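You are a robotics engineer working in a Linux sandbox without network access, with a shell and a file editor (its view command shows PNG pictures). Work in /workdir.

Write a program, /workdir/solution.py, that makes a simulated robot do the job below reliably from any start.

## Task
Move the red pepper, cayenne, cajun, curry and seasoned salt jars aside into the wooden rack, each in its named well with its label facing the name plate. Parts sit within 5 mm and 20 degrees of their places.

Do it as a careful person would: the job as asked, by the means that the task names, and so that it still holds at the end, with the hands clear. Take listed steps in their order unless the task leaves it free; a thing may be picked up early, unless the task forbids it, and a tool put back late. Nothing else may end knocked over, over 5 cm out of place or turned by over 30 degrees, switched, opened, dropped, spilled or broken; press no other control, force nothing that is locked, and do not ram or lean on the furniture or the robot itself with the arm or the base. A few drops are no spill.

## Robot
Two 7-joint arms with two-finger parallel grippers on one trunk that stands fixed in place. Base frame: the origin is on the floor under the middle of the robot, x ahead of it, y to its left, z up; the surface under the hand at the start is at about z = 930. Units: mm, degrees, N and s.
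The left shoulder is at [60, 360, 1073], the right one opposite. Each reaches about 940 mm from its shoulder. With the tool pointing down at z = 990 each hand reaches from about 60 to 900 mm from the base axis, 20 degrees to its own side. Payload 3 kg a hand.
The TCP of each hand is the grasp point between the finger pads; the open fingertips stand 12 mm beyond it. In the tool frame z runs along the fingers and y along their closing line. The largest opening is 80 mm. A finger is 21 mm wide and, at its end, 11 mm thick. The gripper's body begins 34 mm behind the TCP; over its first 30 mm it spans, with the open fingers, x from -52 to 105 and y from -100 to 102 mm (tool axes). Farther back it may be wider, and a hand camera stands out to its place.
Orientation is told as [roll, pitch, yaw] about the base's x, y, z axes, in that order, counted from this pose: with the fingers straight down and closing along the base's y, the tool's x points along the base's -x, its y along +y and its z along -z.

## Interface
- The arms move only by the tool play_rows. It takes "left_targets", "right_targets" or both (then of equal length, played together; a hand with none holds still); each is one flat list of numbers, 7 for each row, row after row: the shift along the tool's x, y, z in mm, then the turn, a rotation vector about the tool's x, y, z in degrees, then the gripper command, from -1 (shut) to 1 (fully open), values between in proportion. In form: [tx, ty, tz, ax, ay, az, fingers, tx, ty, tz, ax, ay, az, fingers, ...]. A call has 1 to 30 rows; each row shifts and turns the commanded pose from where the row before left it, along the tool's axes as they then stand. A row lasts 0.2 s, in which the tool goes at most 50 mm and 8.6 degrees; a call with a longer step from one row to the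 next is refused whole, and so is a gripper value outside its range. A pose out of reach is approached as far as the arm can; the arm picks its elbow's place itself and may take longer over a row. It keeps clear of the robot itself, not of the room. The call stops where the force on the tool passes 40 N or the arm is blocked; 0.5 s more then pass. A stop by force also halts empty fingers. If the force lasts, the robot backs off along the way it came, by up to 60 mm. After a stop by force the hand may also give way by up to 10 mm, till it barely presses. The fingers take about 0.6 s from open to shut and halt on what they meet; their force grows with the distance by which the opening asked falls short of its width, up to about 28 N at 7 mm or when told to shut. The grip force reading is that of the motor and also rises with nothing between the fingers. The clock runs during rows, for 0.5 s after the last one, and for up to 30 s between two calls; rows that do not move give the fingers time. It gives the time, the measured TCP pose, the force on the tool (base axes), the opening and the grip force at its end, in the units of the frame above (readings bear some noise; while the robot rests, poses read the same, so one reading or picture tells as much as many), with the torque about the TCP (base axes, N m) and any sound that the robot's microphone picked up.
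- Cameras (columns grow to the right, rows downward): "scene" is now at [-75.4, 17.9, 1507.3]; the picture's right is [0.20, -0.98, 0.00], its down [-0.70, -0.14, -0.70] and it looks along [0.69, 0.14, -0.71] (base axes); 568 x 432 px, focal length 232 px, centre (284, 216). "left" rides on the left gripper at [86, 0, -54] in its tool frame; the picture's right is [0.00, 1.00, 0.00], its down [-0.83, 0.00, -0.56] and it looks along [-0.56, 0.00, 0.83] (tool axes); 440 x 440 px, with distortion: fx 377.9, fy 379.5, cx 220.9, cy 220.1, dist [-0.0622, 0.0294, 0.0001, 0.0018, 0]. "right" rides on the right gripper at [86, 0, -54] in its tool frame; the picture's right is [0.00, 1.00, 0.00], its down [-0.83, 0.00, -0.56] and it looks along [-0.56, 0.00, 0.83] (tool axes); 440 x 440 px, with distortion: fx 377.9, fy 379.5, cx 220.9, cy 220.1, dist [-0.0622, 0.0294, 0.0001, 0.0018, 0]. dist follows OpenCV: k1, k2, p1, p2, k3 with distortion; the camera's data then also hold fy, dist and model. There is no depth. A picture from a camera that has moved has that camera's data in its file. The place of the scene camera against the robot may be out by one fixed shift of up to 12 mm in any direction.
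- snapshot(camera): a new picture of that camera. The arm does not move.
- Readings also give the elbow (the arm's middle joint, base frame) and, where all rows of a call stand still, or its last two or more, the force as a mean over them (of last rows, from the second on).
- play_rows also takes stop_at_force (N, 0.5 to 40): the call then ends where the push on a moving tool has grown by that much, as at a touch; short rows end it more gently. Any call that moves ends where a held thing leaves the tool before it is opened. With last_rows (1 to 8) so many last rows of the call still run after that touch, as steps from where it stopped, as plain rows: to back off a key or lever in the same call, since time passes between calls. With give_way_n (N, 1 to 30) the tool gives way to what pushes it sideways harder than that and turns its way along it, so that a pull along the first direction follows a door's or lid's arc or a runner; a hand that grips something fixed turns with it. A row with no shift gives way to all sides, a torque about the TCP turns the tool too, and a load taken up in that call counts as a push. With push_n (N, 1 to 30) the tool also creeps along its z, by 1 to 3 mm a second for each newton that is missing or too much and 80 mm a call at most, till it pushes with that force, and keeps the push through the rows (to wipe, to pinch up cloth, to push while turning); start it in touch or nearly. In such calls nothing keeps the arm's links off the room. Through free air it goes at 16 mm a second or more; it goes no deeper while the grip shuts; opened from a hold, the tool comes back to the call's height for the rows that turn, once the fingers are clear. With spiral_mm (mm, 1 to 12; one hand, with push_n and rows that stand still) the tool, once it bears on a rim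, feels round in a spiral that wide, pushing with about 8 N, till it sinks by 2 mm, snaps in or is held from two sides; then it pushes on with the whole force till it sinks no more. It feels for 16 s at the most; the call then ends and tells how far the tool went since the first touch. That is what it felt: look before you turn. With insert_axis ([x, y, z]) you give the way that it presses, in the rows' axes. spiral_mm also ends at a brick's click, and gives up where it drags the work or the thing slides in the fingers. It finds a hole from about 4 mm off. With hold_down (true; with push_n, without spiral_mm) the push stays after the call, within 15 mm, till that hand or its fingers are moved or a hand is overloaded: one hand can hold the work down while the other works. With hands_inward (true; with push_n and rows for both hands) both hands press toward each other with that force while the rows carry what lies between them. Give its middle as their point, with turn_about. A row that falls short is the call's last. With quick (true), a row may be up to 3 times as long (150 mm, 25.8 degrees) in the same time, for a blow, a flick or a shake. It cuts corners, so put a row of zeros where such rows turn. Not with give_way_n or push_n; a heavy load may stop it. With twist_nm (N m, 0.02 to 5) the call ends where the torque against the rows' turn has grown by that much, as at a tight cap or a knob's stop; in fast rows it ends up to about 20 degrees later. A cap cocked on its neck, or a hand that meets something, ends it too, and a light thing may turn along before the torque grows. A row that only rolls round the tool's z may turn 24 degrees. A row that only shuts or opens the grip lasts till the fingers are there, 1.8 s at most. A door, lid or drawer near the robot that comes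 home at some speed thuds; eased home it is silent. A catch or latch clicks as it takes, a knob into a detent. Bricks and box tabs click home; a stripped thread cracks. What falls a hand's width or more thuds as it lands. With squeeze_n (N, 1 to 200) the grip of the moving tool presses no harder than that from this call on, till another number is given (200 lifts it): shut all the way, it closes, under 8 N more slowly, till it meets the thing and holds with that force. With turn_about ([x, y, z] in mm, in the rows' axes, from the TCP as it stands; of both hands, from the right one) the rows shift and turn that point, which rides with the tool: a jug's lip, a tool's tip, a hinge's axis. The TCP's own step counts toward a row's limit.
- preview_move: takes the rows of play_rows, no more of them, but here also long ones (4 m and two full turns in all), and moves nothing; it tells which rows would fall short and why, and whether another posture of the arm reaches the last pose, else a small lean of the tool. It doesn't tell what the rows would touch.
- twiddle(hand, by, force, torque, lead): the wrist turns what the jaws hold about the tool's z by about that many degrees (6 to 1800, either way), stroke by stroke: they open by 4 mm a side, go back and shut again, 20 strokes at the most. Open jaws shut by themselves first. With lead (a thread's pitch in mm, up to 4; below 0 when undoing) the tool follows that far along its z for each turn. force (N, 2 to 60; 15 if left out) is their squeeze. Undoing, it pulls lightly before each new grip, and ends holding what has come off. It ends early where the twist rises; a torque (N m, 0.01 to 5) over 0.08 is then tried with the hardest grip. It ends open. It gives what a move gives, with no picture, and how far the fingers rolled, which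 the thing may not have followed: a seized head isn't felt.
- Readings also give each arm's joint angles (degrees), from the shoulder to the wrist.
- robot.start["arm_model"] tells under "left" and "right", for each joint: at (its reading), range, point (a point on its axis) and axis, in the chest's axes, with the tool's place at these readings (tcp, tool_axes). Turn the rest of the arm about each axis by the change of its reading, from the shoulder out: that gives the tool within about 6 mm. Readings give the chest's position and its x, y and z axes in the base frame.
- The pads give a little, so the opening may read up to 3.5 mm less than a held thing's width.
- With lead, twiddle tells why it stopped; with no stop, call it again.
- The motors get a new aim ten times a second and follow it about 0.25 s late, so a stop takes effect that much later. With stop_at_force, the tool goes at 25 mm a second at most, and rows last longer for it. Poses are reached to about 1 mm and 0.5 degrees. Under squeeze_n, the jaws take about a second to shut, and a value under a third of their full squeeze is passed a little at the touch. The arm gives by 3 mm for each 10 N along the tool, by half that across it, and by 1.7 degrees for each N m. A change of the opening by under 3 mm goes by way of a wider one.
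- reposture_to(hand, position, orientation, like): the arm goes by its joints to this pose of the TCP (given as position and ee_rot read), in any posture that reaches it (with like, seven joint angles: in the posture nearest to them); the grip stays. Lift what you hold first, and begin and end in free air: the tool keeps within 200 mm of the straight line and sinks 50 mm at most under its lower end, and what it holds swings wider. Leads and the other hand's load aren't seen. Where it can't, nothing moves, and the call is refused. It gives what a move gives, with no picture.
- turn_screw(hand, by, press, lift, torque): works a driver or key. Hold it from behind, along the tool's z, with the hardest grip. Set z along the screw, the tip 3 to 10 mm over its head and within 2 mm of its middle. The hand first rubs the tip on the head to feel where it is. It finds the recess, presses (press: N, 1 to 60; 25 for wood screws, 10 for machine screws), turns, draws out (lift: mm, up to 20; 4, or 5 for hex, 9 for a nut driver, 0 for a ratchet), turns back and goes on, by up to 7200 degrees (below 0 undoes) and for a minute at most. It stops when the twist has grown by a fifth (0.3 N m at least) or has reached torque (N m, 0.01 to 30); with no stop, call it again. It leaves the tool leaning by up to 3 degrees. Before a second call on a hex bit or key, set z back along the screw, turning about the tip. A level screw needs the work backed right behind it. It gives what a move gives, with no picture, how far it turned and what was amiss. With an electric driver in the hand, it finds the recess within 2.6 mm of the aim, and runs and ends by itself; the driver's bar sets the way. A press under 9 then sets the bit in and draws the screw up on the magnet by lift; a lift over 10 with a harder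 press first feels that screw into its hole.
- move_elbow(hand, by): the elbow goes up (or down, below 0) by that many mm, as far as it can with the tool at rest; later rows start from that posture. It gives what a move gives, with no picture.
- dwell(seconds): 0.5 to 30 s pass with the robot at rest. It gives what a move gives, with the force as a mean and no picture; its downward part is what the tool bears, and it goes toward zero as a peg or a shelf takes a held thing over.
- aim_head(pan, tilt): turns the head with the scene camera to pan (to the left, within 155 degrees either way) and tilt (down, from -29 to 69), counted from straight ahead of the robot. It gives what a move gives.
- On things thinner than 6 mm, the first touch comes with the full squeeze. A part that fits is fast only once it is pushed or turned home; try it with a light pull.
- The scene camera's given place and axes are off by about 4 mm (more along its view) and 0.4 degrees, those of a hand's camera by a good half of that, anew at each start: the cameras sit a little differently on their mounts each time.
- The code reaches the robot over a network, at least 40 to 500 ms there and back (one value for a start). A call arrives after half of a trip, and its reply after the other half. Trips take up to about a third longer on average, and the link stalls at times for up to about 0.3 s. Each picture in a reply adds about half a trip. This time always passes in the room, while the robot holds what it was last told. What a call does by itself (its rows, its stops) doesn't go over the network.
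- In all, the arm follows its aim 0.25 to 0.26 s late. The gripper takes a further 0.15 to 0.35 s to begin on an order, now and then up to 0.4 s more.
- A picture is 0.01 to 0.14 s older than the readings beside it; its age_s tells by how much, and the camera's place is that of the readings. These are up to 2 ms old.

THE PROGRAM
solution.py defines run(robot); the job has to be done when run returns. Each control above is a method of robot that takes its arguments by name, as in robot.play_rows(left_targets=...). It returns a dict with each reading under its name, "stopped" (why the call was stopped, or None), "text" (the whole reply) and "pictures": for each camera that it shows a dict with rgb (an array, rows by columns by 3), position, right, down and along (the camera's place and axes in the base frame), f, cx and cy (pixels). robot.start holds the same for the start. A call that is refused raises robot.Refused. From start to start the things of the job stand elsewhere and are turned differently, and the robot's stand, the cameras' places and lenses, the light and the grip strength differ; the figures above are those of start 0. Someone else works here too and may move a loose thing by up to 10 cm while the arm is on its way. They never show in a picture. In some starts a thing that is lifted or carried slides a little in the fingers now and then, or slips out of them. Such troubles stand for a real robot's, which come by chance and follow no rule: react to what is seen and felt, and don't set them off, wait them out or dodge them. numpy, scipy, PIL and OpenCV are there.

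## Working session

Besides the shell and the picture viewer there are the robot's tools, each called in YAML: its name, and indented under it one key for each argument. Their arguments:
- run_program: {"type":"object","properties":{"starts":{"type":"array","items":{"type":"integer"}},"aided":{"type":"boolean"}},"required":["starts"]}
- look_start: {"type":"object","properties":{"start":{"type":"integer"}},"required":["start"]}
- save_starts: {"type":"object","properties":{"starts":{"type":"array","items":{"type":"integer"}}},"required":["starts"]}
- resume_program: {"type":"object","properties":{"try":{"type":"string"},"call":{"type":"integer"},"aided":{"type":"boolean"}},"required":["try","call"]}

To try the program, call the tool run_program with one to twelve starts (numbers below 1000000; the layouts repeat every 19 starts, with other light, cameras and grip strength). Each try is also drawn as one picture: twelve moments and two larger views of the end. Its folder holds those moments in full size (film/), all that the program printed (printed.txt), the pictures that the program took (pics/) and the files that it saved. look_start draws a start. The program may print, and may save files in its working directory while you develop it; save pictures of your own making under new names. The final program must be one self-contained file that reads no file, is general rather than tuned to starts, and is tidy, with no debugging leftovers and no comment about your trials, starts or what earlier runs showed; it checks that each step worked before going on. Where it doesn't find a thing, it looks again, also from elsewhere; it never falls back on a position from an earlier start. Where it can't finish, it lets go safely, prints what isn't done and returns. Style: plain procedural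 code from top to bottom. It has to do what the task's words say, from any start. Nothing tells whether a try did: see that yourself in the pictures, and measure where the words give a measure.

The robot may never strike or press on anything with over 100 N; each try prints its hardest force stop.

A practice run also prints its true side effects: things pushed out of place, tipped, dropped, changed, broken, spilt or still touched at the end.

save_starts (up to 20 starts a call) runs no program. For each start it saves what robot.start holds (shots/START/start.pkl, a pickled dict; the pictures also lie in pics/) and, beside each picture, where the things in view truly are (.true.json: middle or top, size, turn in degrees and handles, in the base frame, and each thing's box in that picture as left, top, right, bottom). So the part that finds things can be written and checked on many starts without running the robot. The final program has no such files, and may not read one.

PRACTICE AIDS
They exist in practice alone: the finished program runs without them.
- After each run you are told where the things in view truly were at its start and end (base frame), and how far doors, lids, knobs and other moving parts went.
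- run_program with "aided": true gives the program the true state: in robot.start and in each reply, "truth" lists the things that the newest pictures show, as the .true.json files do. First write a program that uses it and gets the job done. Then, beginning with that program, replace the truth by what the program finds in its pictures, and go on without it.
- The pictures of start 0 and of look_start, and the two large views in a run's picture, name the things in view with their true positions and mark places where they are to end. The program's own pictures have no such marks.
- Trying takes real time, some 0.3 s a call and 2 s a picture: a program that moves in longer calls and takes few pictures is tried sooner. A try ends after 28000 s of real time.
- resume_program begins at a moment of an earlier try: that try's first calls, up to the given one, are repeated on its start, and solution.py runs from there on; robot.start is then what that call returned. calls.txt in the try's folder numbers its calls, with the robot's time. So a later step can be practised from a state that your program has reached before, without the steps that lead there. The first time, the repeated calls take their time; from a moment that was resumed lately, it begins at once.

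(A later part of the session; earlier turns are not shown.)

```bash
cd /workdir && ls && ls src dev runs && cat src/a_head.py && cat src/b_vision.py
```

```text
dev
pics
runs
shots
solution.py
src
start0
dev:
a.txt
b.txt
base.py
build.py
cal19.npy
cal20.npy
cal21.npy
cal22.npy
cal23.npy
cal24.npy
cal27.npy
cal28.npy
cal30.npy
cal32.npy
cal34.npy
cal35.npy
cam.py
cam19.pkl
cam20.pkl
cam21.pkl
cam22.pkl
cam23.pkl
cam24.pkl
cam27.pkl
cam28.pkl
cam30.pkl
cam32.pkl
cam34.pkl
cam35.pkl
d6.py
e1.py
e2.py
e3.py
e4.py
e5.py
e6.py
hand.png
hm19.pkl
hm19.png
hm20.pkl
hm20.png
hm21.pkl
hm21.png
hm22.pkl
hm22.png
hm23.pkl
hm23.png
hm24.pkl
hm24.png
hm27.pkl
hm27.png
hm28.pkl
hm28.png
hm30.pkl
hm30.png
hm32.pkl
hm32.png
hm34.pkl
hm34.png
hm35.pkl
hm35.png
jar0.py
lay.py
lefta.png
leftb.png
m.py
mkrack.py
mktex0.py
rack.npy
righta.png
rightb.png
sc0.png
sc1.png
sc2.png
sc3.png
sol.py
summ.py
t.png
t1.py
t2.png
t2.py
t3.py
t4.py
t5.py
t6.py
tex.pkl
tex0.pkl
tex1.pkl
v1.py
v2.py
vis0.py

runs:
002_start3
003_start2
004_start6
004_start7
005_start2
006_start19
006_start20
006_start21
006_start22
006_start23
006_start24
006_start27
006_start28
006_start30
006_start32
006_start34
006_start35
007_start38
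007_start39
007_start40
007_start41
008_start38
008_start39
009_start42
009_start43
009_start44
009_start45
009_start46
009_start47
009_start48
009_start49

src:
a_head.py
b_vision.py
c_plan.py
d_robot.py
e_job.py
z_dev.py
"""Put five spice jars into their named wells of the wooden rack, labels to the name plates.

The hand cameras survey the counter, calibrate themselves on its grain and map the clutter.
Jars and rack are found by matching pictures of their surfaces to the camera views. Each jar is
gripped by the lid, turned, and lowered into its well by touch; every step is checked and redone
from what is seen if it did not work.

Units are mm, degrees and N. A thing's place is (rotation, foot point), its x axis pointing to
the label or the name plates. A tool pose is (x, y, z, yaw, tilt) with a level closing line.
"""
import base64
import itertools

import cv2
import numpy as np
from scipy import ndimage
from scipy.optimize import least_squares, minimize
from scipy.spatial.transform import Rotation

COUNTER = 930.0
UP = np.array([0.0, 0.0, 1.0])
SIDE = {"left": 1, "right": -1}

# well: place along the rack; tips: lowest height of the fingertips; lid: width between the pads;
# bulk: (radius, from, to) cylinders; outline: (r0, z0, r1, z1) of the opaque parts.
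SHAKER = dict(height=107, lid=48, tips=83, label=(12, 82), bulk=[(24.5, 0, 107)],
              outline=[(24, 9, 24, 84), (24.3, 91, 24.3, 106)])
JARS = {
    "red pepper": dict(SHAKER, well=-156),
    "cayenne": dict(SHAKER, well=-84),
    "cajun": dict(well=-12, height=104, lid=47, tips=80, label=(18, 78), bulk=[(24, 0, 104)],
                  outline=[(21.5, 3, 21.5, 15), (23.7, 18, 23.7, 78), (23.7, 91, 23.7, 103)]),
    "curry": dict(well=60, height=113, lid=44, tips=90, label=(6, 78),
                  bulk=[(25.5, 0, 86), (22.5, 86, 113)], flats=(23.4, 24, 21.5, 24) * 2,
                  outline=[(24, 4, 24, 79), (22, 79, 18, 88), (22.3, 99, 22.3, 112.5),
                           (22, 113, 4, 113)]),
    "seasoned salt": dict(well=144, height=74, lid=37, tips=59, label=(3, 47),
                          bulk=[(35, 0, 55), (19, 55, 74)],
                          outline=[(33, 2.5, 34.6, 8.5), (34.6, 8.5, 34.6, 41.5),
                                   (34.6, 41.5, 32, 47.5), (18.8, 61.5, 18.8, 73.5),
                                   (18.5, 74, 3.5, 74)]),
}
RACK_SIZE = np.array([106.0, 384.0, 26.0])
WELL_ROW = -9.5
WELL_FLOOR = 8.0

GRIP_PLAY = 16     # opening beyond the lid's width on the way to a grip
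RELEASE_PLAY = 9   # and when letting go
STAND_OFF = 60     # the empty hand comes and goes this far along its fingers
LIFT = 42          # a jar is carried this high, which clears the rack
EASY_LEG = 3.5     # a leg that costs more is weighed against one with a rest on the way

# Tool poses of the left hand, mirrored for the right: its rest, and its stations for the survey.
REST = (370, 570, 1300, 0, 0)
STATIONS = [(350, 520, 1300, 0, -10), (350, 310, 1300, 0, -10), (350, 100, 1300, 0, -10),
            (500, 130, 1290, 70, 0), (560, 80, 1330, 0, 26), (600, 190, 1290, 0, -10),
            (560, 300, 1330, 0, 26), (600, 420, 1290, 0, -10), (560, 380, 1290, -70, 5)]
STEREO_BASE = 45

# A hand camera's place and line of sight in tool axes.
CAMERA_PLACE = np.array([86.0, 0.0, -54.0])
CAMERA_ALONG = np.array([-0.56, 0.0, 0.83])

# The undistorted hand camera.
PIXELS, FOCAL, CENTRE = 440, 378.0, 220.0
LENS = np.array([[FOCAL, 0, CENTRE], [0, FOCAL, CENTRE], [0, 0, 1]])

# Grid of the clutter map.
CELL = 5.0
GRID_X = np.arange(180, 1080, CELL)
GRID_Y = np.arange(-650, 750, CELL)
GRID_Z = np.arange(COUNTER + 10, 1300, CELL)

# Surface pictures: texel size, columns round a jar, and the scale of their 8-bit log colours.
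TEXEL = 1.5
COLUMNS = 96
COLOUR_SCALE = np.array([70.0, 120.0, 120.0])


# ---------------------------------------------------------------- camera views

def turn(axis, degrees):
    """Rotation matrix about a unit axis."""
    return Rotation.from_rotvec(np.asarray(axis) * degrees, degrees=True).as_matrix()


def make_view(picture, hand, opening=80):
    """Undistort a hand camera's picture; note where it was taken and what the fingers leave free."""
    lens = np.array([[picture["f"], 0, picture["cx"]], [0, picture["fy"], picture["cy"]], [0, 0, 1]])
    maps = cv2.initUndistortRectifyMap(lens, np.array(picture["dist"]), None, LENS,
                                       (PIXELS, PIXELS), cv2.CV_32FC1)
    rgb = cv2.remap(picture["rgb"], *maps, cv2.INTER_CUBIC, borderMode=cv2.BORDER_REPLICATE)
    axes = Rotation.from_matrix([picture["right"], picture["down"], picture["along"]]).as_matrix()
    rows, columns = np.indices((PIXELS, PIXELS))
    free = ((rows < 308) | (abs(columns - CENTRE) < 1.45 * opening)).astype(np.uint8)
    return dict(hand=hand, rgb=rgb, axes=axes, eye=np.array(picture["position"]), free=free)


def corrected(view, errors):
    """The view with its camera shifted and turned on its mount and the whole arm shifted, by nine numbers."""
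    axes = Rotation.from_rotvec(errors[3:6], degrees=True).as_matrix() @ view["axes"]
    return dict(view, axes=axes, eye=view["eye"] + errors[:3] @ view["axes"] + errors[6:])


def log_colour(rgb):
    """Log brightness, red over green and blue over green."""
    log = np.log(rgb.astype(np.float32) + 12)
    return np.dstack([log.mean(2), log[..., 0] - log[..., 1], log[..., 2] - log[..., 1]])


def counter_colour(views):
    """The commonest colour in the views, which serves as the camera's grey card."""
    return np.median([np.median(log_colour(v["rgb"][:300:3, ::3]), (0, 1)) for v in views], 0)


def developed(view, camera):
    """The view with the camera's calibration and colour balance applied."""
    return dict(corrected(view, camera["errors"]), colour=log_colour(view["rgb"]) - camera["grey"])


def project(view, points):
    """Pixel coordinates of points."""
    seen = (points - view["eye"]) @ view["axes"].T
    return seen[..., :2] / np.maximum(seen[..., 2:], 1) * FOCAL + CENTRE


def on_counter(view, pixels, height):
    """Where the rays of pixels meet a level plane."""
    rays = np.column_stack([(pixels - CENTRE) / FOCAL, np.ones(len(pixels))]) @ view["axes"]
    return view["eye"] + rays * ((height - view["eye"][2]) / rays[:, 2:])


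def plan_homography(view, height, step):
    """Maps cells of a level grid over the counter to pixels."""
    corner = np.array([GRID_X[0], GRID_Y[0], height]) - view["eye"]
    return LENS @ view["axes"] @ np.column_stack([[step, 0, 0], [0, step, 0], corner])


def warp(image, homography, size, how=cv2.INTER_LINEAR):
    return cv2.warpPerspective(image, homography, size, flags=how | cv2.WARP_INVERSE_MAP)


def from_above(view, image, height, step=CELL):
    """An image laid on a level plane, and where on that plane the camera has a steep view."""
    size = (int(len(GRID_X) * CELL / step), int(len(GRID_Y) * CELL / step))
    homography = plan_homography(view, height, step)
    x = GRID_X[0] + step * np.arange(size[0])[None] - view["eye"][0]
    y = GRID_Y[0] + step * np.arange(size[1])[:, None] - view["eye"][1]
    drop, along = view["eye"][2] - height, view["axes"][2]
    steep = (np.hypot(x, y) < 1.6 * drop) & (x * along[0] + y * along[1] > drop * along[2])
    return warp(image, homography, size), steep & (warp(view["free"], homography, size) > 0)


def grain_matches(views):
    """Pixel pairs that show the same patch of the counter in two views."""
    step, plans = 1.25, []
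    for view in views:
        grey, seen = from_above(view, cv2.cvtColor(view["rgb"], cv2.COLOR_RGB2GRAY), COUNTER, step)
        grey = cv2.GaussianBlur(grey.astype(np.float32), (0, 0), 1) + 15
        grain = np.clip(128 + 80 * np.log(grey / cv2.GaussianBlur(grey, (0, 0), 8)), 0, 255)
        plans.append((grain.astype(np.uint8), cv2.erode(seen.astype(np.uint8), np.ones((31, 31))),
                      plan_homography(view, COUNTER, step)))
    matches = []
    for i, j in itertools.combinations(range(len(views)), 2):
        spots = 24 * np.argwhere((plans[i][1] & plans[j][1])[::24, ::24])[:, ::-1].astype(np.float32)
        if len(spots) < 15:
            continue
        moved, found, error = cv2.calcOpticalFlowPyrLK(plans[i][0], plans[j][0], spots, None,
                                                       winSize=(23, 23), maxLevel=2)
        good = (found.ravel() > 0) & (error.ravel() < 9) & (np.linalg.norm(moved - spots, axis=1) < 10)
        if good.sum() >= 12:
            matches.append((i, j, cv2.perspectiveTransform(spots[None, good], plans[i][2])[0],
                            cv2.perspectiveTransform(moved[None, good], plans[j][2])[0]))
    return matches


def calibrate(views):
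    """Corrections and grey cards of both cameras, such that all views agree on the counter."""
    matches = grain_matches(views)

    def mismatch(errors):
        moved = [corrected(v, errors[:9] if v["hand"] == "left" else errors[9:]) for v in views]
        gaps = [(on_counter(moved[i], a, COUNTER) - on_counter(moved[j], b, COUNTER))[:, :2].ravel()
                for i, j, a, b in matches]
        return np.concatenate(gaps + [0.3 * errors])

    solved = least_squares(mismatch, np.zeros(18), loss="cauchy", f_scale=0.5).x.reshape(2, 9)
    return {hand: dict(errors=errors, grey=counter_colour([v for v in views if v["hand"] == hand]))
            for hand, errors in zip(SIDE, solved)}


# ---------------------------------------------------------------- clutter map

def stereo(first, second):
    """Two depth maps from a pair of views taken side by side."""
    if (second["eye"] - first["eye"]) @ first["axes"][0] < 0:
        first, second = second, first
    base = np.linalg.norm(second["eye"] - first["eye"])
    right = (second["eye"] - first["eye"]) / base
    down = np.cross(first["axes"][2], right)
    down /= np.linalg.norm(down)
    axes = np.array([right, down, np.cross(right, down)])
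    images, free = [], []
    for view in (first, second):
        homography = LENS @ view["axes"] @ axes.T @ np.linalg.inv(LENS)
        images.append(warp(cv2.GaussianBlur(view["rgb"], (0, 0), 0.7), homography, (PIXELS, PIXELS)))
        free.append(warp(view["free"], homography, (PIXELS, PIXELS)) > 0)
    span = 144
    matcher = cv2.StereoSGBM_create(0, span, 5, P1=400, P2=2400, uniquenessRatio=8, preFilterCap=31,
                                    speckleWindowSize=80, speckleRange=2, mode=cv2.STEREO_SGBM_MODE_HH)

    def disparity(*pair):
        return matcher.compute(*[np.pad(image, ((0, 0), (span, 0), (0, 0))) for image in pair])[:, span:] / 16

    shifts = [disparity(*images), disparity(images[1][:, ::-1], images[0][:, ::-1])[:, ::-1]]
    rows, columns = np.indices((PIXELS, PIXELS))
    maps = []
    for k, view in enumerate((first, second)):
        twin = np.rint(columns + (2 * k - 1) * shifts[k]).astype(int)
        good = (twin >= 0) & (twin < PIXELS) & (shifts[k] > 5) & free[k]
        twin = np.clip(twin, 0, PIXELS - 1)
        good &= free[1 - k][rows, twin] & (abs(shifts[1 - k][rows, twin] - shifts[k]) < 1.2)
        grey = cv2.cvtColor(images[k], cv2.COLOR_RGB2GRAY).astype(np.float32)
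        detail = cv2.blur(abs(cv2.Sobel(grey, -1, 1, 0)), (11, 11)) / (cv2.blur(grey, (11, 11)) + 30)
        depth = np.where(good, FOCAL * base / np.maximum(shifts[k], 1), np.inf).astype(np.float32)
        depth = np.where(good & (detail > 0.048), cv2.erode(depth, np.ones((3, 3))), 0)
        maps.append(dict(axes=axes, eye=view["eye"], depth=depth, base=base))
    return maps


def height_map(pairs):
    """For each cell the top of what is seen solid, the foot of what is seen free, and whether it is bare."""
    passes = np.zeros((len(GRID_Z), len(GRID_Y), len(GRID_X)), np.uint8)
    hits = np.zeros_like(passes)
    floor = np.zeros(passes.shape[1:], np.uint8)
    for depths in (m for pair in pairs for m in stereo(*pair)):
        eye, along = depths["eye"], depths["axes"][2]
        level = (GRID_X[None] - eye[0]) * along[0] + (GRID_Y[:, None] - eye[1]) * along[1]
        for k, z in enumerate([COUNTER, *GRID_Z], -1):
            seen = warp(depths["depth"], plan_homography(depths, z, CELL), level.shape[::-1], cv2.INTER_NEAREST)
            own = (level + (z - eye[2]) * along[2]).astype(np.float32)
            slack = 4 + own * own * np.float32(0.5 / FOCAL / depths["base"])
            valid = (seen > 0) & (own > 40)
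            hit = valid & (abs(seen - own) < slack)
            if k < 0:
                floor += hit
            else:
                hits[k] += hit
                passes[k] += valid & (seen > own + slack)
    free = ndimage.minimum_filter1d((passes >= 2) & (passes > 2 * hits), 3, axis=0, origin=-1)
    solid = (hits >= 3) & (passes <= hits)
    under_free = np.where(free.any(0), GRID_Z[free.argmax(0)] - CELL, GRID_Z[-1])
    top = np.where(solid.any(0), GRID_Z[::-1][solid[::-1].argmax(0)], COUNTER)
    return dict(top=top, under_free=under_free, bare=ndimage.binary_closing(floor >= 2, iterations=2))


# ---------------------------------------------------------------- finding jars and rack

def jar_surface(jar):
    """Points, normals and areas of a jar's opaque surface, as rows by columns."""
    angle = 2 * np.pi * np.arange(COLUMNS) / COLUMNS
    points, normals, areas = [], [], []
    for r0, z0, r1, z1 in jar["outline"]:
        length = np.hypot(r1 - r0, z1 - z0)
        count = int(round(length / TEXEL))
        for part in (np.arange(count) + 0.5) / count:
            radius, facing = np.full(COLUMNS, r0 + (r1 - r0) * part), angle
            if "flats" in jar and z1 <= jar["label"][1] + 1:
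                faces = np.arange(8) * np.pi / 4
                reach = np.array(jar["flats"])[:, None] / np.maximum(np.cos(angle - faces[:, None]), 1e-6)
                radius, facing = reach.min(0), faces[reach.argmin(0)]
            rise, shrink = (z1 - z0) / length, (r0 - r1) / length
            height = np.full(COLUMNS, z0 + (z1 - z0) * part)
            points.append(np.column_stack([radius * np.cos(angle), radius * np.sin(angle), height]))
            normals.append(np.column_stack([rise * np.cos(facing), rise * np.sin(facing), np.full(COLUMNS, shrink)]))
            areas.append(radius * 2 * np.pi / COLUMNS * length / count / np.cos(angle - facing))
    return [np.array(part, np.float32) for part in (points, normals, areas)]


def rack_surface():
    """Points, normals and areas of the rack's top."""
    x, y = np.meshgrid(*[np.arange(1.5 - side / 2, side / 2 - 1, TEXEL) for side in RACK_SIZE[:2]], indexing="ij")
    points = np.dstack([x, y, np.full_like(x, RACK_SIZE[2])])
    return [np.array(part, np.float32) for part in (points, 0 * points + UP, 0 * x + TEXEL ** 2)]


def blur(image, sigma):
    return cv2.GaussianBlur(image, (0, 0), sigma)


def make_model(name):
    """What a jar or the rack looks like: its surface with the colours from the embedded picture."""
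    points, normals, areas = jar_surface(JARS[name]) if name in JARS else rack_surface()
    coded = cv2.imdecode(np.frombuffer(base64.b64decode(SURFACES[name]), np.uint8), cv2.IMREAD_COLOR)
    colours = ((coded - 128.0) / COLOUR_SCALE).astype(np.float32)
    low, high = JARS[name]["label"] if name in JARS else (0, np.inf)
    printed = (points[..., 2] > low) & (points[..., 2] < high)
    return dict(name=name, points=points, normals=normals, areas=areas, colours=colours, printed=printed,
                middle=JARS[name]["height"] / 2 * UP if name in JARS else RACK_SIZE[2] * UP)


def colour_evidence(seen, expected):
    """Log odds that seen colours are the expected ones rather than the grey, speckled counter."""
    ours = np.square(seen - expected) @ np.float32([1 / 0.3 ** 2, 1 / 0.08 ** 2, 1 / 0.09 ** 2])
    grey = np.square(seen) @ np.float32([1 / 0.45 ** 2, 1 / 0.04 ** 2, 1 / 0.045 ** 2])
    return np.log((np.exp(-ours / 2) + 0.03) / (2.5 * np.exp(-grey / 2) + 0.08))


def make_judge(model, views, near, smear):
    """A function that rates a place of the model against the views, all blurred by `smear` mm.

    It gives the colour evidence, the correlation of the printed detail, and the share in sight.
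    """
    thin = 2 if smear > 2 else 1
    points, normals, areas, printed = (model[k][::thin, ::thin] for k in ("points", "normals", "areas", "printed"))
    colours = blur(model["colours"], max(smear / TEXEL, 0.3))[::thin, ::thin]
    shape, wide = areas.shape, (4 + 1.5 * smear) / TEXEL / thin
    points, normals = points.reshape(-1, 3), normals.reshape(-1, 3)
    emphasis = np.float32([1, 2, 2])
    images = []
    for view in views:
        scale = FOCAL / np.linalg.norm(view["eye"] - near)
        image = blur(view["colour"], max(np.hypot(smear, 0.5) * scale, 0.5))
        images.append((np.dstack([image, view["free"].astype(np.float32)]), min(scale, 1.5)))

    def judge(place):
        rotation, foot = place
        sums = np.zeros(6)
        for view, (image, scale) in zip(views, images):
            axes = (view["axes"] @ rotation).T.astype(np.float32)
            rays = points @ axes + (view["axes"] @ (foot - view["eye"])).astype(np.float32)
            facing = -np.einsum("ij,ij->i", rays, normals @ axes) / np.sqrt(np.einsum("ij,ij->i", rays, rays))
            pixels = rays[:, :2] / np.maximum(rays[:, 2:], 1) * FOCAL + CENTRE
            sample = cv2.remap(image, pixels.reshape(*shape, 2), None, cv2.INTER_LINEAR)
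            full = areas * np.maximum(facing.reshape(shape) - 0.1, 0) * np.float32(scale ** 2)
            weight = full * (sample[..., 3] > 0.99)
            seen = sample[..., :3].copy()
            gain = (weight * (seen[..., 0] - colours[..., 0])).sum() / (weight.sum() + 1)
            evidence = colour_evidence(seen, colours + np.float32([np.clip(gain, -0.35, 0.35), 0, 0]))
            inked = (weight * printed)[..., None]
            spread = blur(inked, wide)[..., None] + 1e-6
            a, b = ((c - blur(c * inked, wide) / spread) * emphasis for c in (seen, colours))
            sums += [(weight * evidence).sum(), (inked * a * b).sum(), (inked * a * a).sum(),
                     (inked * b * b).sum(), weight.sum(), full.sum()]
        return sums[0] / (sums[4] + 1), sums[1] / np.sqrt(sums[2] * sums[3] + 1e-6), sums[4] / (sums[5] + 1)

    return judge


def merit(rating):
    """One number for a judge's rating."""
    evidence, correlation, share = rating
    return (evidence / 3 + correlation) * min(1, share / 0.2)


def nudged(model, place, twist):
    """The place shifted by twist[:3] and turned about the model's middle by twist[3:]."""
    rotation, foot = place
    turned = Rotation.from_rotvec(twist[3:], degrees=True).as_matrix() @ rotation
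    return turned, foot + twist[:3] + (rotation - turned) @ model["middle"]


def freedoms(model, place):
    """The ways in which a thing can shift and turn while it rests as it does, as rows of twists."""
    axis = place[0][:, 2]
    ways = [[1, 0, 0, 0, 0, 0], [0, 1, 0, 0, 0, 0], [0, 0, 0, *axis * (2.5 if model["name"] in JARS else 0.4)]]
    return np.array(ways if axis[2] > 0.999 else ways + [[0, 0, 0, 0, 0, 1.5]], float)


def polish(model, judge, place, ways, step):
    """The best rated place near a given one."""
    simplex = step * np.vstack([np.zeros(len(ways)), np.eye(len(ways))])
    best = minimize(lambda x: -merit(judge(nudged(model, place, x @ ways))), simplex[0], method="Nelder-Mead",
                    options=dict(initial_simplex=simplex, xatol=step / 12, fatol=0.01, maxfev=70 * len(ways)))
    return nudged(model, place, best.x @ ways)


def fit(model, views, place, ways=None):
    """Refine a place from coarse to fine; gives it with its rating."""
    for smear, step in ((2.5, 2.5), (0.7, 0.8)):
        judge = make_judge(model, views, place[1] + place[0] @ model["middle"], smear)
        place = polish(model, judge, place, freedoms(model, place) if ways is None else ways, step)
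    return place, judge(place)


def convincing(rating):
    """Whether a rating shows that the thing really is there."""
    evidence, correlation, share = rating
    return evidence > 0.6 and correlation > 0.45 and share > 0.15


def best_views(views, point, count):
    """The nearest views that show a point, one from each standpoint."""
    chosen = []
    for view in sorted(views, key=lambda v: np.linalg.norm(v["eye"] - point)):
        column, row = np.rint(project(view, point)).astype(int)
        shown = 15 < column < PIXELS - 15 and 15 < row < PIXELS - 15 and view["free"][row, column]
        if shown and all(np.linalg.norm(view["eye"] - other["eye"]) > 60 for other in chosen):
            chosen.append(view)
    return chosen[:count]


def peaks(score, count, apart):
    """Counter points under the highest local maxima of a map."""
    rows, columns = np.nonzero(score == ndimage.maximum_filter(score, int(2 * apart / CELL) + 1))
    order = np.argsort(-score[rows, columns])[:count]
    return [(rows[k], columns[k]) for k in order]


def best_of(model, views, groups):
    """Fit the likeliest guesses of each group of nearby guesses; the best convincing place, or None."""
    leads = []
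    for guesses in groups:
        middle = guesses[0][1] + guesses[0][0] @ model["middle"]
        near = best_views(views, middle, 3)
        if not near:
            continue
        judge = make_judge(model, near, middle, 4)
        guesses = sorted(guesses, key=lambda guess: -merit(judge(guess)))
        middle = polish(model, judge, guesses[0], freedoms(model, guesses[0])[:2], 6)[1] - guesses[0][1]
        guesses = sorted([(rotation, foot + middle) for rotation, foot in guesses[:60]],
                         key=lambda guess: -merit(judge(guess)))
        for guess in guesses[:3]:
            place = polish(model, judge, guess, freedoms(model, guess), 4)
            leads.append((merit(judge(place)), place, near))
    leads.sort(key=lambda lead: -lead[0])
    fits = [fit(model, near, place) for _, place, near in leads[:3]]
    fits = [found for found in fits if convincing(found[1])]
    return max(fits, key=lambda found: merit(found[1]))[0] if fits else None


def find_rack(model, views):
    """Search the views for the rack."""
    layers = [from_above(view, view["colour"], COUNTER + RACK_SIZE[2]) for view in views]
    plan = sum(image * seen[..., None] for image, seen in layers) / (sum(s for _, s in layers)[..., None] + 1e-3)
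    emphasis, half = np.float32([0.25, 1, 1]), 40
    plan = np.pad(plan.astype(np.float32) * emphasis, ((half, half), (half, half), (0, 0)))
    top = blur(model["colours"], 1.5) * emphasis
    yaws, scores = np.arange(0, 360, 3), []
    for yaw in yaws:
        linear = turn(UP, -yaw)[1::-1, :2] * CELL / TEXEL
        affine = np.column_stack([linear, (np.array(top.shape[1::-1]) - 1) / 2 - linear @ [half, half]])
        template, mask = (cv2.warpAffine(image, affine, (2 * half + 1,) * 2, flags=cv2.WARP_INVERSE_MAP)
                          for image in (top, np.ones(top.shape[:2], np.float32)))
        scores.append(2 * cv2.matchTemplate(plan, template, cv2.TM_CCORR) / mask.sum()
                      - cv2.matchTemplate(np.square(plan).sum(2), mask, cv2.TM_CCORR) / mask.sum())
    return best_of(model, views, [[(turn(UP, yaws[np.argmax(np.array(scores)[:, row, column])]),
                                    np.array([GRID_X[column], GRID_Y[row], COUNTER]))]
                                  for row, column in peaks(np.max(scores, 0), 2, 40)])


def colour_bins(colours):
    """Index of each colour in a coarse colour cube."""
    cube = np.clip(np.rint(colours / [0.2, 0.04, 0.04]).astype(int) + 24, 0, 47)
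    return cube @ [48 * 48, 48, 1]


def colour_shares(bins, spread):
    counts = np.bincount(bins.ravel(), minlength=48 ** 3).reshape(48, 48, 48) / bins.size
    return ndimage.gaussian_filter(counts, spread).ravel()


def jar_spots(model, views, count, lying=False):
    """Counter points at which the views show a jar's colours, each at its height if the jar stands."""
    x, y = np.meshgrid(GRID_X, GRID_Y)
    cells = np.dstack([x, y, 0 * x + COUNTER])
    bins = [colour_bins(blur(view["colour"], 1)[::2, ::2]) for view in views]
    common = colour_shares(np.array(bins), (1, 0.7, 0.7)) + 1e-5
    radii, heights = np.hypot(*model["points"][:, 0, :2].T), model["points"][:, 0, 2]
    walls = np.flatnonzero(model["normals"][:, 0, 2] < 0.5)
    total = weights = 0
    for band in [np.flatnonzero(model["printed"][:, 0])] if lying else np.array_split(walls, 6):
        shares = colour_shares(colour_bins(blur(model["colours"], 0.7)[band]), 1.5)
        odds = np.log(np.clip(shares / common, 0.2, 15)).astype(np.float32)
        radius, height = (0, 1.6 * radii.max()) if lying else (np.median(radii[band]), np.median(heights[band]))
        for view, image in zip(views, bins):
            points = cells + radius * unit((view["eye"] - cells) * [1, 1, 0]) + height * UP
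            pixels = project(view, points).astype(np.float32)
            seen = cv2.remap(view["free"], pixels, None, cv2.INTER_NEAREST)
            seen = seen * np.minimum(450 / np.linalg.norm(view["eye"] - points, axis=2), 1) ** 4
            total = total + seen * cv2.remap(blur(odds[image], 1), pixels / 2, None, cv2.INTER_LINEAR)
            weights = weights + seen
    prior = 0.3 if lying else 1.8
    return [cells[cell] for cell in peaks(blur((total - 1.6 * prior) / (weights + prior), 2), count, 25)]


def standing(foot):
    """Guesses for a jar that stands at a point."""
    return [(turn(UP, spin), foot) for spin in range(0, 360, 15)]


def find_jar(model, views):
    """Search the views for a jar that stands on the counter."""
    return best_of(model, views, [standing(spot) for spot in jar_spots(model, views, 3)])
```

```bash
cd /workdir && cat src/c_plan.py src/d_robot.py
```

```text
# ---------------------------------------------------------------- tool poses, reach and clearance

def tool_axes(poses):
    """Rotation matrices of tool poses; a positive tilt leans the fingers away from the camera."""
    yaw, tilt = np.radians(np.moveaxis(np.asarray(poses, float)[..., 3:], -1, 0))
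    cy, sy, ct, st = np.cos(yaw), np.sin(yaw), np.cos(tilt), np.sin(tilt)
    return np.stack([np.stack([-ct * cy, -sy, st * cy], -1),
                     np.stack([-ct * sy, cy, st * sy], -1),
                     np.stack([-st, 0 * st, -ct], -1)], -2)


def as_pose(position, axes):
    """The tool poses nearest to given positions and rotation matrices."""
    yaw = np.arctan2(-axes[..., 0, 1], axes[..., 1, 1])
    tilt = np.arctan2(-axes[..., 2, 0], -axes[..., 2, 2])
    return np.concatenate([position, np.degrees(np.stack([yaw, tilt], -1))], -1)


def raised(poses, height):
    return poses + np.array([0, 0, height, 0, 0])


def backed_off(poses, distance):
    """Poses drawn back along the fingers."""
    return np.concatenate([poses[..., :3] - distance * tool_axes(poses)[..., 2], poses[..., 3:]], -1)


def unit(vectors):
    return vectors / (np.linalg.norm(vectors, axis=-1, keepdims=True) + 1e-9)


def dot(a, b):
    return (a * b).sum(-1)


def wrapped(angle, around=0):
    return around + (angle - around + 180) % 360 - 180


def bearing(world, hand, poses):
    """Direction from the shoulder to tool poses."""
    offset = poses[..., :2] - world["shoulder"][hand][:2]
    return np.degrees(np.arctan2(offset[..., 1], offset[..., 0]))


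def wound(world, hand, poses):
    """The poses with their yaw taken into the turn that the wrist can make."""
    poses = np.array(poses, float)
    poses[..., 3] = wrapped(poses[..., 3], bearing(world, hand, poses) - 45 * SIDE[hand])
    return poses


def posture(world, hand, poses):
    """Wrist and elbow with the elbow up, and the least slack to a limit of the arm in degrees or mm."""
    upper_arm, forearm, forearm_skew, wrist_back, wrist_aside = 326.6, 392.8, np.radians(12.1), 207, 88
    shoulder, axes = world["shoulder"][hand], tool_axes(poses)
    along = axes[..., 2]
    ahead = unit((poses[..., :3] - shoulder) * [1, 1, 0])
    for _ in range(4):
        aside = unit(ahead - dot(ahead, along)[..., None] * along)
        wrist = poses[..., :3] - wrist_back * along - wrist_aside * aside
        span = np.linalg.norm(wrist - shoulder, axis=-1)
        out = unit(wrist - shoulder)
        over = unit(UP - out[..., 2:] * out)
        bend = np.arccos(np.clip((span ** 2 + forearm ** 2 - upper_arm ** 2) / (2 * span * forearm), -1, 1))[..., None]
        elbow = wrist - forearm * (np.cos(bend) * out - np.sin(bend) * over)
        ahead = np.cos(bend + forearm_skew) * out - np.sin(bend + forearm_skew) * over
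    flex = np.degrees(np.arccos(np.clip(-dot(ahead, along), -1, 1)))
    twist = np.degrees(np.arctan2(-dot(axes[..., 0], np.cross(aside, along)), -dot(axes[..., 0], aside)))
    twist = wrapped(twist, poses[..., 3] - bearing(world, hand, poses))
    slack = np.min([704 - span, np.linalg.norm((wrist - shoulder)[..., :2], axis=-1) - 170, wrist[..., 0] - 150,
                    162 - flex, flex - 10, 150 - abs(twist + 45 * SIDE[hand])], 0)
    return wrist, elbow, slack


def box_points(xs, ys, zs, step):
    """Points on the faces of a box, as rows of x, y, z and a radius of zero."""
    lines = [np.linspace(low, high, int(np.ceil((high - low) / step)) + 1) for low, high in (xs, ys, zs)]
    grid = np.array(list(itertools.product(*lines)))
    outer = ((grid == grid.min(0)) | (grid == grid.max(0))).any(1)
    return np.pad(grid[outer], ((0, 0), (0, 1)))


HAND_BODY = np.vstack([box_points((-24, 24), (-102, 102), (-100, -34), 24),
                       box_points((-52, -30), (-20, 20), (-100, -55), 24),
                       box_points((70, 112), (-20, 20), (-100, -46), 20),
                       [(0, y, z, 27) for y in (-70, -35, 35, 70) for z in (-110, -140)],
                       [(0, 0, z, 47) for z in range(-140, -290, -35)], [(48, 0, -100, 15)]])


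def hand_points(opening):
    """The hand with its fingers at an opening, as rows of x, y, z, radius in tool axes."""
    fingers = [(x, side * (opening / 2 + thick), z, 0) for side in (-1, 1) for x in (-11, 0, 11)
               for z, thick in ((12, 0), (12, 12), (0, 13), (-10, 14), (-20, 20), (-30, 26))]
    return np.vstack([HAND_BODY, fingers])


def jar_points(name, place):
    """Points round a jar, as rows of x, y, z, radius."""
    angle = np.arange(0, 2 * np.pi, np.pi / 6)
    rings = [np.column_stack([r * np.cos(angle), r * np.sin(angle), 0 * angle + z])
             for r, low, high in JARS[name]["bulk"] for z in np.linspace(low, high, 4)]
    return np.pad(np.vstack(rings + [np.zeros(3)]) @ place[0].T + place[1], ((0, 0), (0, 1)))


def jar_distance(name, place, points):
    offset = points - place[1]
    along = offset @ place[0][:, 2]
    across = np.sqrt(np.maximum(dot(offset, offset) - along ** 2, 0))
    gaps = [(across - r, abs(along - (low + high) / 2) - (high - low) / 2) for r, low, high in JARS[name]["bulk"]]
    return np.min([np.hypot(np.maximum(a, 0), np.maximum(b, 0)) + np.minimum(np.maximum(a, b), 0) for a, b in gaps], 0)


def rack_distance(place, points):
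    beyond = abs((points - place[1]) @ place[0] - RACK_SIZE * UP / 2) - RACK_SIZE / 2
    return np.linalg.norm(np.maximum(beyond, 0), axis=-1) + np.minimum(beyond.max(-1), 0)


def map_clutter(world):
    """Keep the distance to all that the height map shows besides the known jars and the rack.

    Space that no view saw counts as filled up to the height of the solid things near it.
    """
    x, y = np.meshgrid(GRID_X, GRID_Y)
    top, under_free = world["map"]["top"], world["map"]["under_free"]
    for name, place in world["places"].items():
        cells = np.dstack([x, y, 0 * x + place[1][2] + 20])
        gap = jar_distance(name, place, cells) if name in JARS else rack_distance(place, cells)
        own_top = place[1][2] + (JARS[name]["height"] if name in JARS else RACK_SIZE[2])
        for heights in (top, under_free):
            heights[(gap < 4) | ((gap < 20) & (heights < own_top + 25))] = COUNTER
    solid = ndimage.grey_opening(top, 2)
    heights = np.maximum(solid, np.minimum(under_free, ndimage.maximum_filter(solid, 25) + 15))
    heights = ndimage.grey_opening(np.where(heights > COUNTER + 30, heights, COUNTER), 2)
    world["clutter"] = ndimage.distance_transform_edt(GRID_Z[:, None, None] > heights, CELL).astype(np.float32)


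def distance(world, points, but=()):
    """Distance of points from the clutter and from the known things, except those named."""
    cells = (points[..., ::-1] - [GRID_Z[0], GRID_Y[0], GRID_X[0]]) / CELL
    gap = ndimage.map_coordinates(world["clutter"], np.moveaxis(cells, -1, 0), order=1, mode="nearest") - 3
    gap = gap + np.maximum(points[..., 2] - GRID_Z[-1], 0)
    for name, place in world["places"].items():
        if name not in but:
            gap = np.minimum(gap, jar_distance(name, place, points) if name in JARS else rack_distance(place, points))
    return gap


def clearance(world, hand, poses, parts, but=()):
    """Least gap between the arm with the given tool parts and the room, for each pose."""
    points = poses[:, None, :3] + np.einsum("nij,pj->npi", tool_axes(poses), parts[:, :3])
    gaps = np.minimum(distance(world, points, but), points[..., 2] - COUNTER) - parts[:, 3]
    wrist, elbow, _ = posture(world, hand, poses)
    links = wrist[:, None] + np.linspace(0, 0.6, 5)[:, None] * (elbow - wrist)[:, None]
    return np.minimum(gaps.min(1), distance(world, links, but).min(1) - 75)


# ---------------------------------------------------------------- planning

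def travel(start, goal):
    """Length of a move in mm, counting a degree as 3 mm."""
    step = goal - start
    return max(np.linalg.norm(step[:3]), 3 * np.linalg.norm(step[3:]))


def passable(world, hand, path, parts, margin, but):
    """Whether the arm can follow straight moves through the poses with a margin all round."""
    poses = np.vstack([np.linspace(a, b, int(travel(a, b) / 14) + 2) for a, b in zip(path, path[1:])])
    slack = posture(world, hand, poses)[2]
    if slack.min() < min(0, slack[0] - 1, slack[-1] - 1):
        return False
    return all(clearance(world, hand, part, parts, but).min() >= margin for part in (poses[::4], poses))


def route(world, hand, start, goal, parts, but=(), climb=1.0):
    """Poses from start to goal that keep clear, short and low ones first; None if there is no way."""
    ends = clearance(world, hand, np.array([start, goal]), parts, but).min()
    level = max(start[2], goal[2])
    paths = [[start, goal]]
    for height in level + np.array([0, 40, 90, 150, 220, 300]):
        first, last = raised(start, height - start[2]), raised(goal, height - goal[2])
        paths.append([start, first, last, goal])
        for x, y, part in itertools.product(range(350, 700, 75), range(-450, 560, 100), (0, 0.5, 1)):
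            via = np.array([x, y, height, *(first + part * (last - first))[3:]])
            paths += [[start, first, via, last, goal], [start, via, goal]]
            if part != 0.5:
                paths.append([start, first, via, np.array([x, y, height, *(last + first - via)[3:]]), last, goal])
    paths.sort(key=lambda path: sum(map(travel, path, path[1:])) + 10 * len(path)
               + climb * (max(pose[2] for pose in path) - level))
    for margin in (min(18, ends - 1), min(8, ends - 2)):
        for path in paths[:1500]:
            if passable(world, hand, path, parts, margin, but):
                return [b for a, b in zip(path, path[1:]) if travel(a, b) > 0.01]
    return None


def well_place(world, name):
    """Where a jar is to end."""
    rotation, foot = world["places"]["rack"]
    return rotation, foot + rotation @ [WELL_ROW, JARS[name]["well"], WELL_FLOOR]


def grips(name, place):
    """Tool poses that take a jar by its lid, the closing line level and across the jar."""
    axis = place[0][:, 2]
    heading = np.degrees(np.arctan2(axis[1], axis[0]))
    yaws = np.arange(0, 360, 7.5) if axis[2] > 0.99 else heading + np.array([0, 180])
    tilts = (-45, -30, -15, 0, 12, 24, 36, 48, 60) if axis[2] > 0.99 else np.arange(-60, 61, 7.5)
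    poses = np.array([(0, 0, 0, yaw, tilt) for yaw in yaws for tilt in tilts], float)
    axes = tool_axes(poses)
    depth = JARS[name]["tips"] + 12 * abs(axes[..., 2] @ axis) + 10.5 * abs(axes[..., 0] @ axis)
    poses[:, :3] = place[1] + depth[:, None] * axis
    return poses


def in_hand(arm, place):
    """A place as seen in an arm's tool axes."""
    return arm["axes"].T @ place[0], (place[1] - arm["pose"][:3]) @ arm["axes"]


def carried(arm, hold):
    """Where a jar is that an arm holds in a given way."""
    return arm["axes"] @ hold[0], arm["pose"][:3] + arm["axes"] @ hold[1]


def delivered(poses, place, goal):
    """The tool poses that take a jar, held at `poses` in its place, to a goal."""
    rotation = goal[0] @ place[0].T
    return as_pose((poses[..., :3] - place[1]) @ rotation.T + goal[1], rotation @ tool_axes(poses))


def station_cost(world, hand, name, poses, opening):
    """How awkward it is to take or leave a jar with the hand at each of the poses."""
    stages = [poses, raised(poses, 20), raised(poses, LIFT), backed_off(poses, 30), backed_off(poses, STAND_OFF)]
    slack = np.min([posture(world, hand, stage)[2] for stage in stages], 0)
    cost = np.full(len(poses), np.inf)
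    able = (slack > 0) & (abs(poses[:, 4]) < 62)
    if able.any():
        gap = np.min([clearance(world, hand, stage[able], hand_points(opening), [name]) for stage in stages], 0)
        tilt = poses[able, 4]
        cost[able] = (np.where(gap > 2.5, 3 * np.exp((2.5 - np.minimum(gap, 40)) / 8), np.inf)
                      + 1.5 * np.exp(-slack[able] / 12) + np.square((tilt - 4) / np.where(tilt < 4, 30, 42)))
    return cost


def best_leg(world, name, goals):
    """The least awkward way for one hand to take a jar to one of the goals: cost, hand, grip, goal."""
    place, best = world["places"][name], (np.inf, None, None, None)
    for hand in SIDE:
        picks = wound(world, hand, grips(name, place))
        costs = station_cost(world, hand, name, picks, JARS[name]["lid"] + GRIP_PLAY)
        picks, costs = picks[costs < np.inf], costs[costs < np.inf]
        for goal in goals if len(picks) else ():
            drops = wound(world, hand, delivered(picks, place, goal))
            total = costs + station_cost(world, hand, name, drops, JARS[name]["lid"] + RELEASE_PLAY)
            total += abs(drops[:, 3] - picks[:, 3]) / 600 + np.linalg.norm(goal[1] - place[1]) / 1000
            if total.min() < best[0]:
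                best = total.min(), hand, picks[total.argmin()], goal
    return best


def resting_spots(world, name):
    """Roomy spots of bare counter where both hands can work, the best first."""
    x, y = np.meshgrid(GRID_X, GRID_Y)
    room = distance(world, np.dstack([x, y, 0 * x + COUNTER + 20]), [name])
    room = np.minimum(room, ndimage.distance_transform_edt(world["map"]["bare"] | (room < 30), CELL))
    reach = np.maximum(*[np.hypot(x - shoulder[0], y - shoulder[1]) for shoulder in world["shoulder"].values()])
    score = np.minimum(room, 110) - 0.6 * np.maximum(reach - 620, 0) - np.maximum(400 - x, 0) - abs(y) / 20
    return [np.array([x[cell], y[cell], COUNTER]) for cell in peaks(score, 3, 50)
            if room[cell] > JARS[name]["bulk"][0][0] + 15]


def plan_leg(world, name, rested):
    """The hand, grip and goal of a jar's next leg: to its well, or first to a spot on the counter."""
    direct = best_leg(world, name, [well_place(world, name)])
    if direct[0] < (EASY_LEG if not rested else np.inf):
        return direct
    goals = [(turn(UP, spin), spot) for spot in resting_spots(world, name) for spin in range(0, 360, 90)]
    detour = best_leg(world, name, goals)
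    return direct if direct[0] < detour[0] + 1.5 else detour


def viewpoint(world, target, hands, heading=None, span=290, but=()):
    """A hand and tool pose whose camera has a clear, slanting view of a point, along a heading if given."""
    best = (np.inf, None, None)
    for hand in hands:
        poses = np.array([(0, 0, 0, yaw, tilt) for yaw in range(0, 360, 15) for tilt in (-10, 5, 20)] * 2, float)
        spans = np.repeat([span, 1.35 * span], len(poses) // 2)
        axes = tool_axes(poses)
        eyes = target - spans[:, None] * (axes @ CAMERA_ALONG)
        poses[:, :3] = eyes - axes @ CAMERA_PLACE
        poses = wound(world, hand, poses)
        sight = target + np.linspace(0.1, 0.7, 10)[:, None] * (eyes - target)[:, None]
        cost = (np.exp(-np.minimum(distance(world, sight, but).min(1), 60) / 20) * 3
                + np.square((poses[:, 4] - 8) / 25) + spans / span + 0.3 * hands.index(hand)
                + np.linalg.norm((poses - world["arms"][hand]["pose"])[:, 3:], axis=1) / 200)
        if heading is not None:
            cost += np.square(wrapped(poses[:, 3] - heading) / 30)
        cost[(posture(world, hand, poses)[2] < 10) | (clearance(world, hand, poses, hand_points(80)) < 30)] = np.inf
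        if cost.min() < best[0]:
            best = cost.min(), hand, poses[cost.argmin()]
    return best[1:]


# ---------------------------------------------------------------- moving the arms

class Setback(Exception):
    """A step did not work out; the job goes on from what is seen next."""


def note(world, reply):
    """Take over the readings of a reply."""
    for hand, arm in world["arms"].items():
        if f"{hand}_position" in reply:
            axes = Rotation.from_euler("xyz", reply[f"{hand}_ee_rot"], degrees=True).as_matrix() * [-1, 1, -1]
            offset = world["cameras"][hand]["errors"][6:] if world["cameras"] else np.zeros(3)
            pose = as_pose(reply[f"{hand}_position"] + offset, axes)
            twist = SIDE[hand] * reply[f"{hand}_joint angles"][6]
            pose[3] = wrapped(pose[3], bearing(world, hand, pose) + twist)
            arm.update(pose=pose, axes=axes, opening=reply[f"{hand}_opening"], elbow=np.array(reply[f"{hand}_elbow"]))
    return reply


def play(world, hand, rows, **options):
    """Play rows of shift and turn with the fingers as last told; true if nothing stopped them."""
    arm = world["arms"][hand]
    targets = [float(value) for row in rows for value in (*row, arm["grip"])]
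    reply = note(world, world["robot"].play_rows(**{f"{hand}_targets": targets}, **options))
    if arm["jar"] and arm["opening"] < JARS[arm["jar"]]["lid"] - 12:
        name, arm["jar"] = arm["jar"], None
        rotation, foot = carried(arm, arm["hold"])
        world["places"][name] = rotation, np.array([*foot[:2], COUNTER])
        raise Setback(f"the {name} jar is no longer in the fingers")
    return not reply["stopped"] and "stopped in row" not in reply["text"]


def slide(world, hand, goal, pace=30, **options):
    """One straight, eased move from the measured pose; true if nothing stopped it.

    A turn of under a degree is left out, as plain shifts are the more exact.
    """
    arm = world["arms"][hand]
    step = goal - arm["pose"]
    length = max(np.linalg.norm(step[:3]) / pace, np.linalg.norm(step[3:]) / 7.5)
    if length > 25:
        return slide(world, hand, goal - step / 2, pace, **options) and slide(world, hand, goal, pace, **options)
    count = int(np.ceil(length)) + 2
    shares = np.minimum(np.minimum(np.arange(count), np.arange(count)[::-1]) + 1, 3)
    poses = arm["pose"] + np.cumsum([0, *shares])[:, None] / shares.sum() * step
    axes = tool_axes(poses)
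    axes[:1 if np.linalg.norm(step[3:]) > 1 else None] = arm["axes"]
    rows = [(*(poses[i + 1, :3] - poses[i, :3]) @ axes[i],
             *Rotation.from_matrix(axes[i].T @ axes[i + 1]).as_rotvec(degrees=True)) for i in range(count)]
    return play(world, hand, rows + [np.zeros(6)] * 3, **options)


def reach(world, hand, goal, pace=30, within=4.0, **options):
    """Move straight to a pose and make sure that the hand got there."""
    for _ in range(4):
        if not slide(world, hand, goal, pace, **options):
            raise Setback(f"the {hand} hand met something on its way")
        miss = goal - world["arms"][hand]["pose"]
        if np.linalg.norm(miss[:3]) < within and np.linalg.norm(miss[3:]) < 2:
            return
    if travel(0, miss) > 6:
        raise Setback(f"the {hand} hand fell short")


def set_fingers(world, hand, opening):
    """Open the fingers to a width, or shut them with 0."""
    world["arms"][hand]["grip"] = opening / 40 - 1
    play(world, hand, [np.zeros(6)] * 3)


def lift_elbow(world, hand):
    """Raise an elbow that has sunk below the posture that the planning counts on."""
    arm = world["arms"][hand]
    sag = posture(world, hand, arm["pose"])[1][2] - arm["elbow"][2]
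    if sag > 40:
        note(world, world["robot"].move_elbow(hand=hand, by=float(sag)))


def go(world, hand, goal):
    """Take a hand, with what it holds, to a pose by a clear way."""
    arm = world["arms"][hand]
    parts, held = hand_points(arm["opening"]), [arm["jar"]] if arm["jar"] else []
    if held:
        parts = np.vstack([parts, jar_points(arm["jar"], arm["hold"])])
    path = route(world, hand, arm["pose"], goal, parts, held, 3 if held else 0)
    if path is None:
        raise Setback(f"the {hand} hand has no clear way")
    for pose in path:
        reach(world, hand, pose, 24 if held else 40)
    lift_elbow(world, hand)


def mirrored(pose, hand):
    """A pose of the left hand for either hand."""
    return np.array(pose, float) * [1, SIDE[hand], 1, SIDE[hand], 1]


def rest(world, hand):
    """Take a hand up and aside."""
    if travel(world["arms"][hand]["pose"], mirrored(REST, hand)) > 20:
        go(world, hand, mirrored(REST, hand))


def make_room(world, hand):
    """Take the other hand out of this one's way."""
    rest(world, "left" if hand == "right" else "right")


def snap(world, hand):
    """A new view from a hand's camera, calibrated once that is possible."""
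    picture = world["robot"].snapshot(camera=hand)["pictures"][hand]
    view = make_view(picture, hand, world["arms"][hand]["opening"])
    return developed(view, world["cameras"][hand]) if world["cameras"] else view
```

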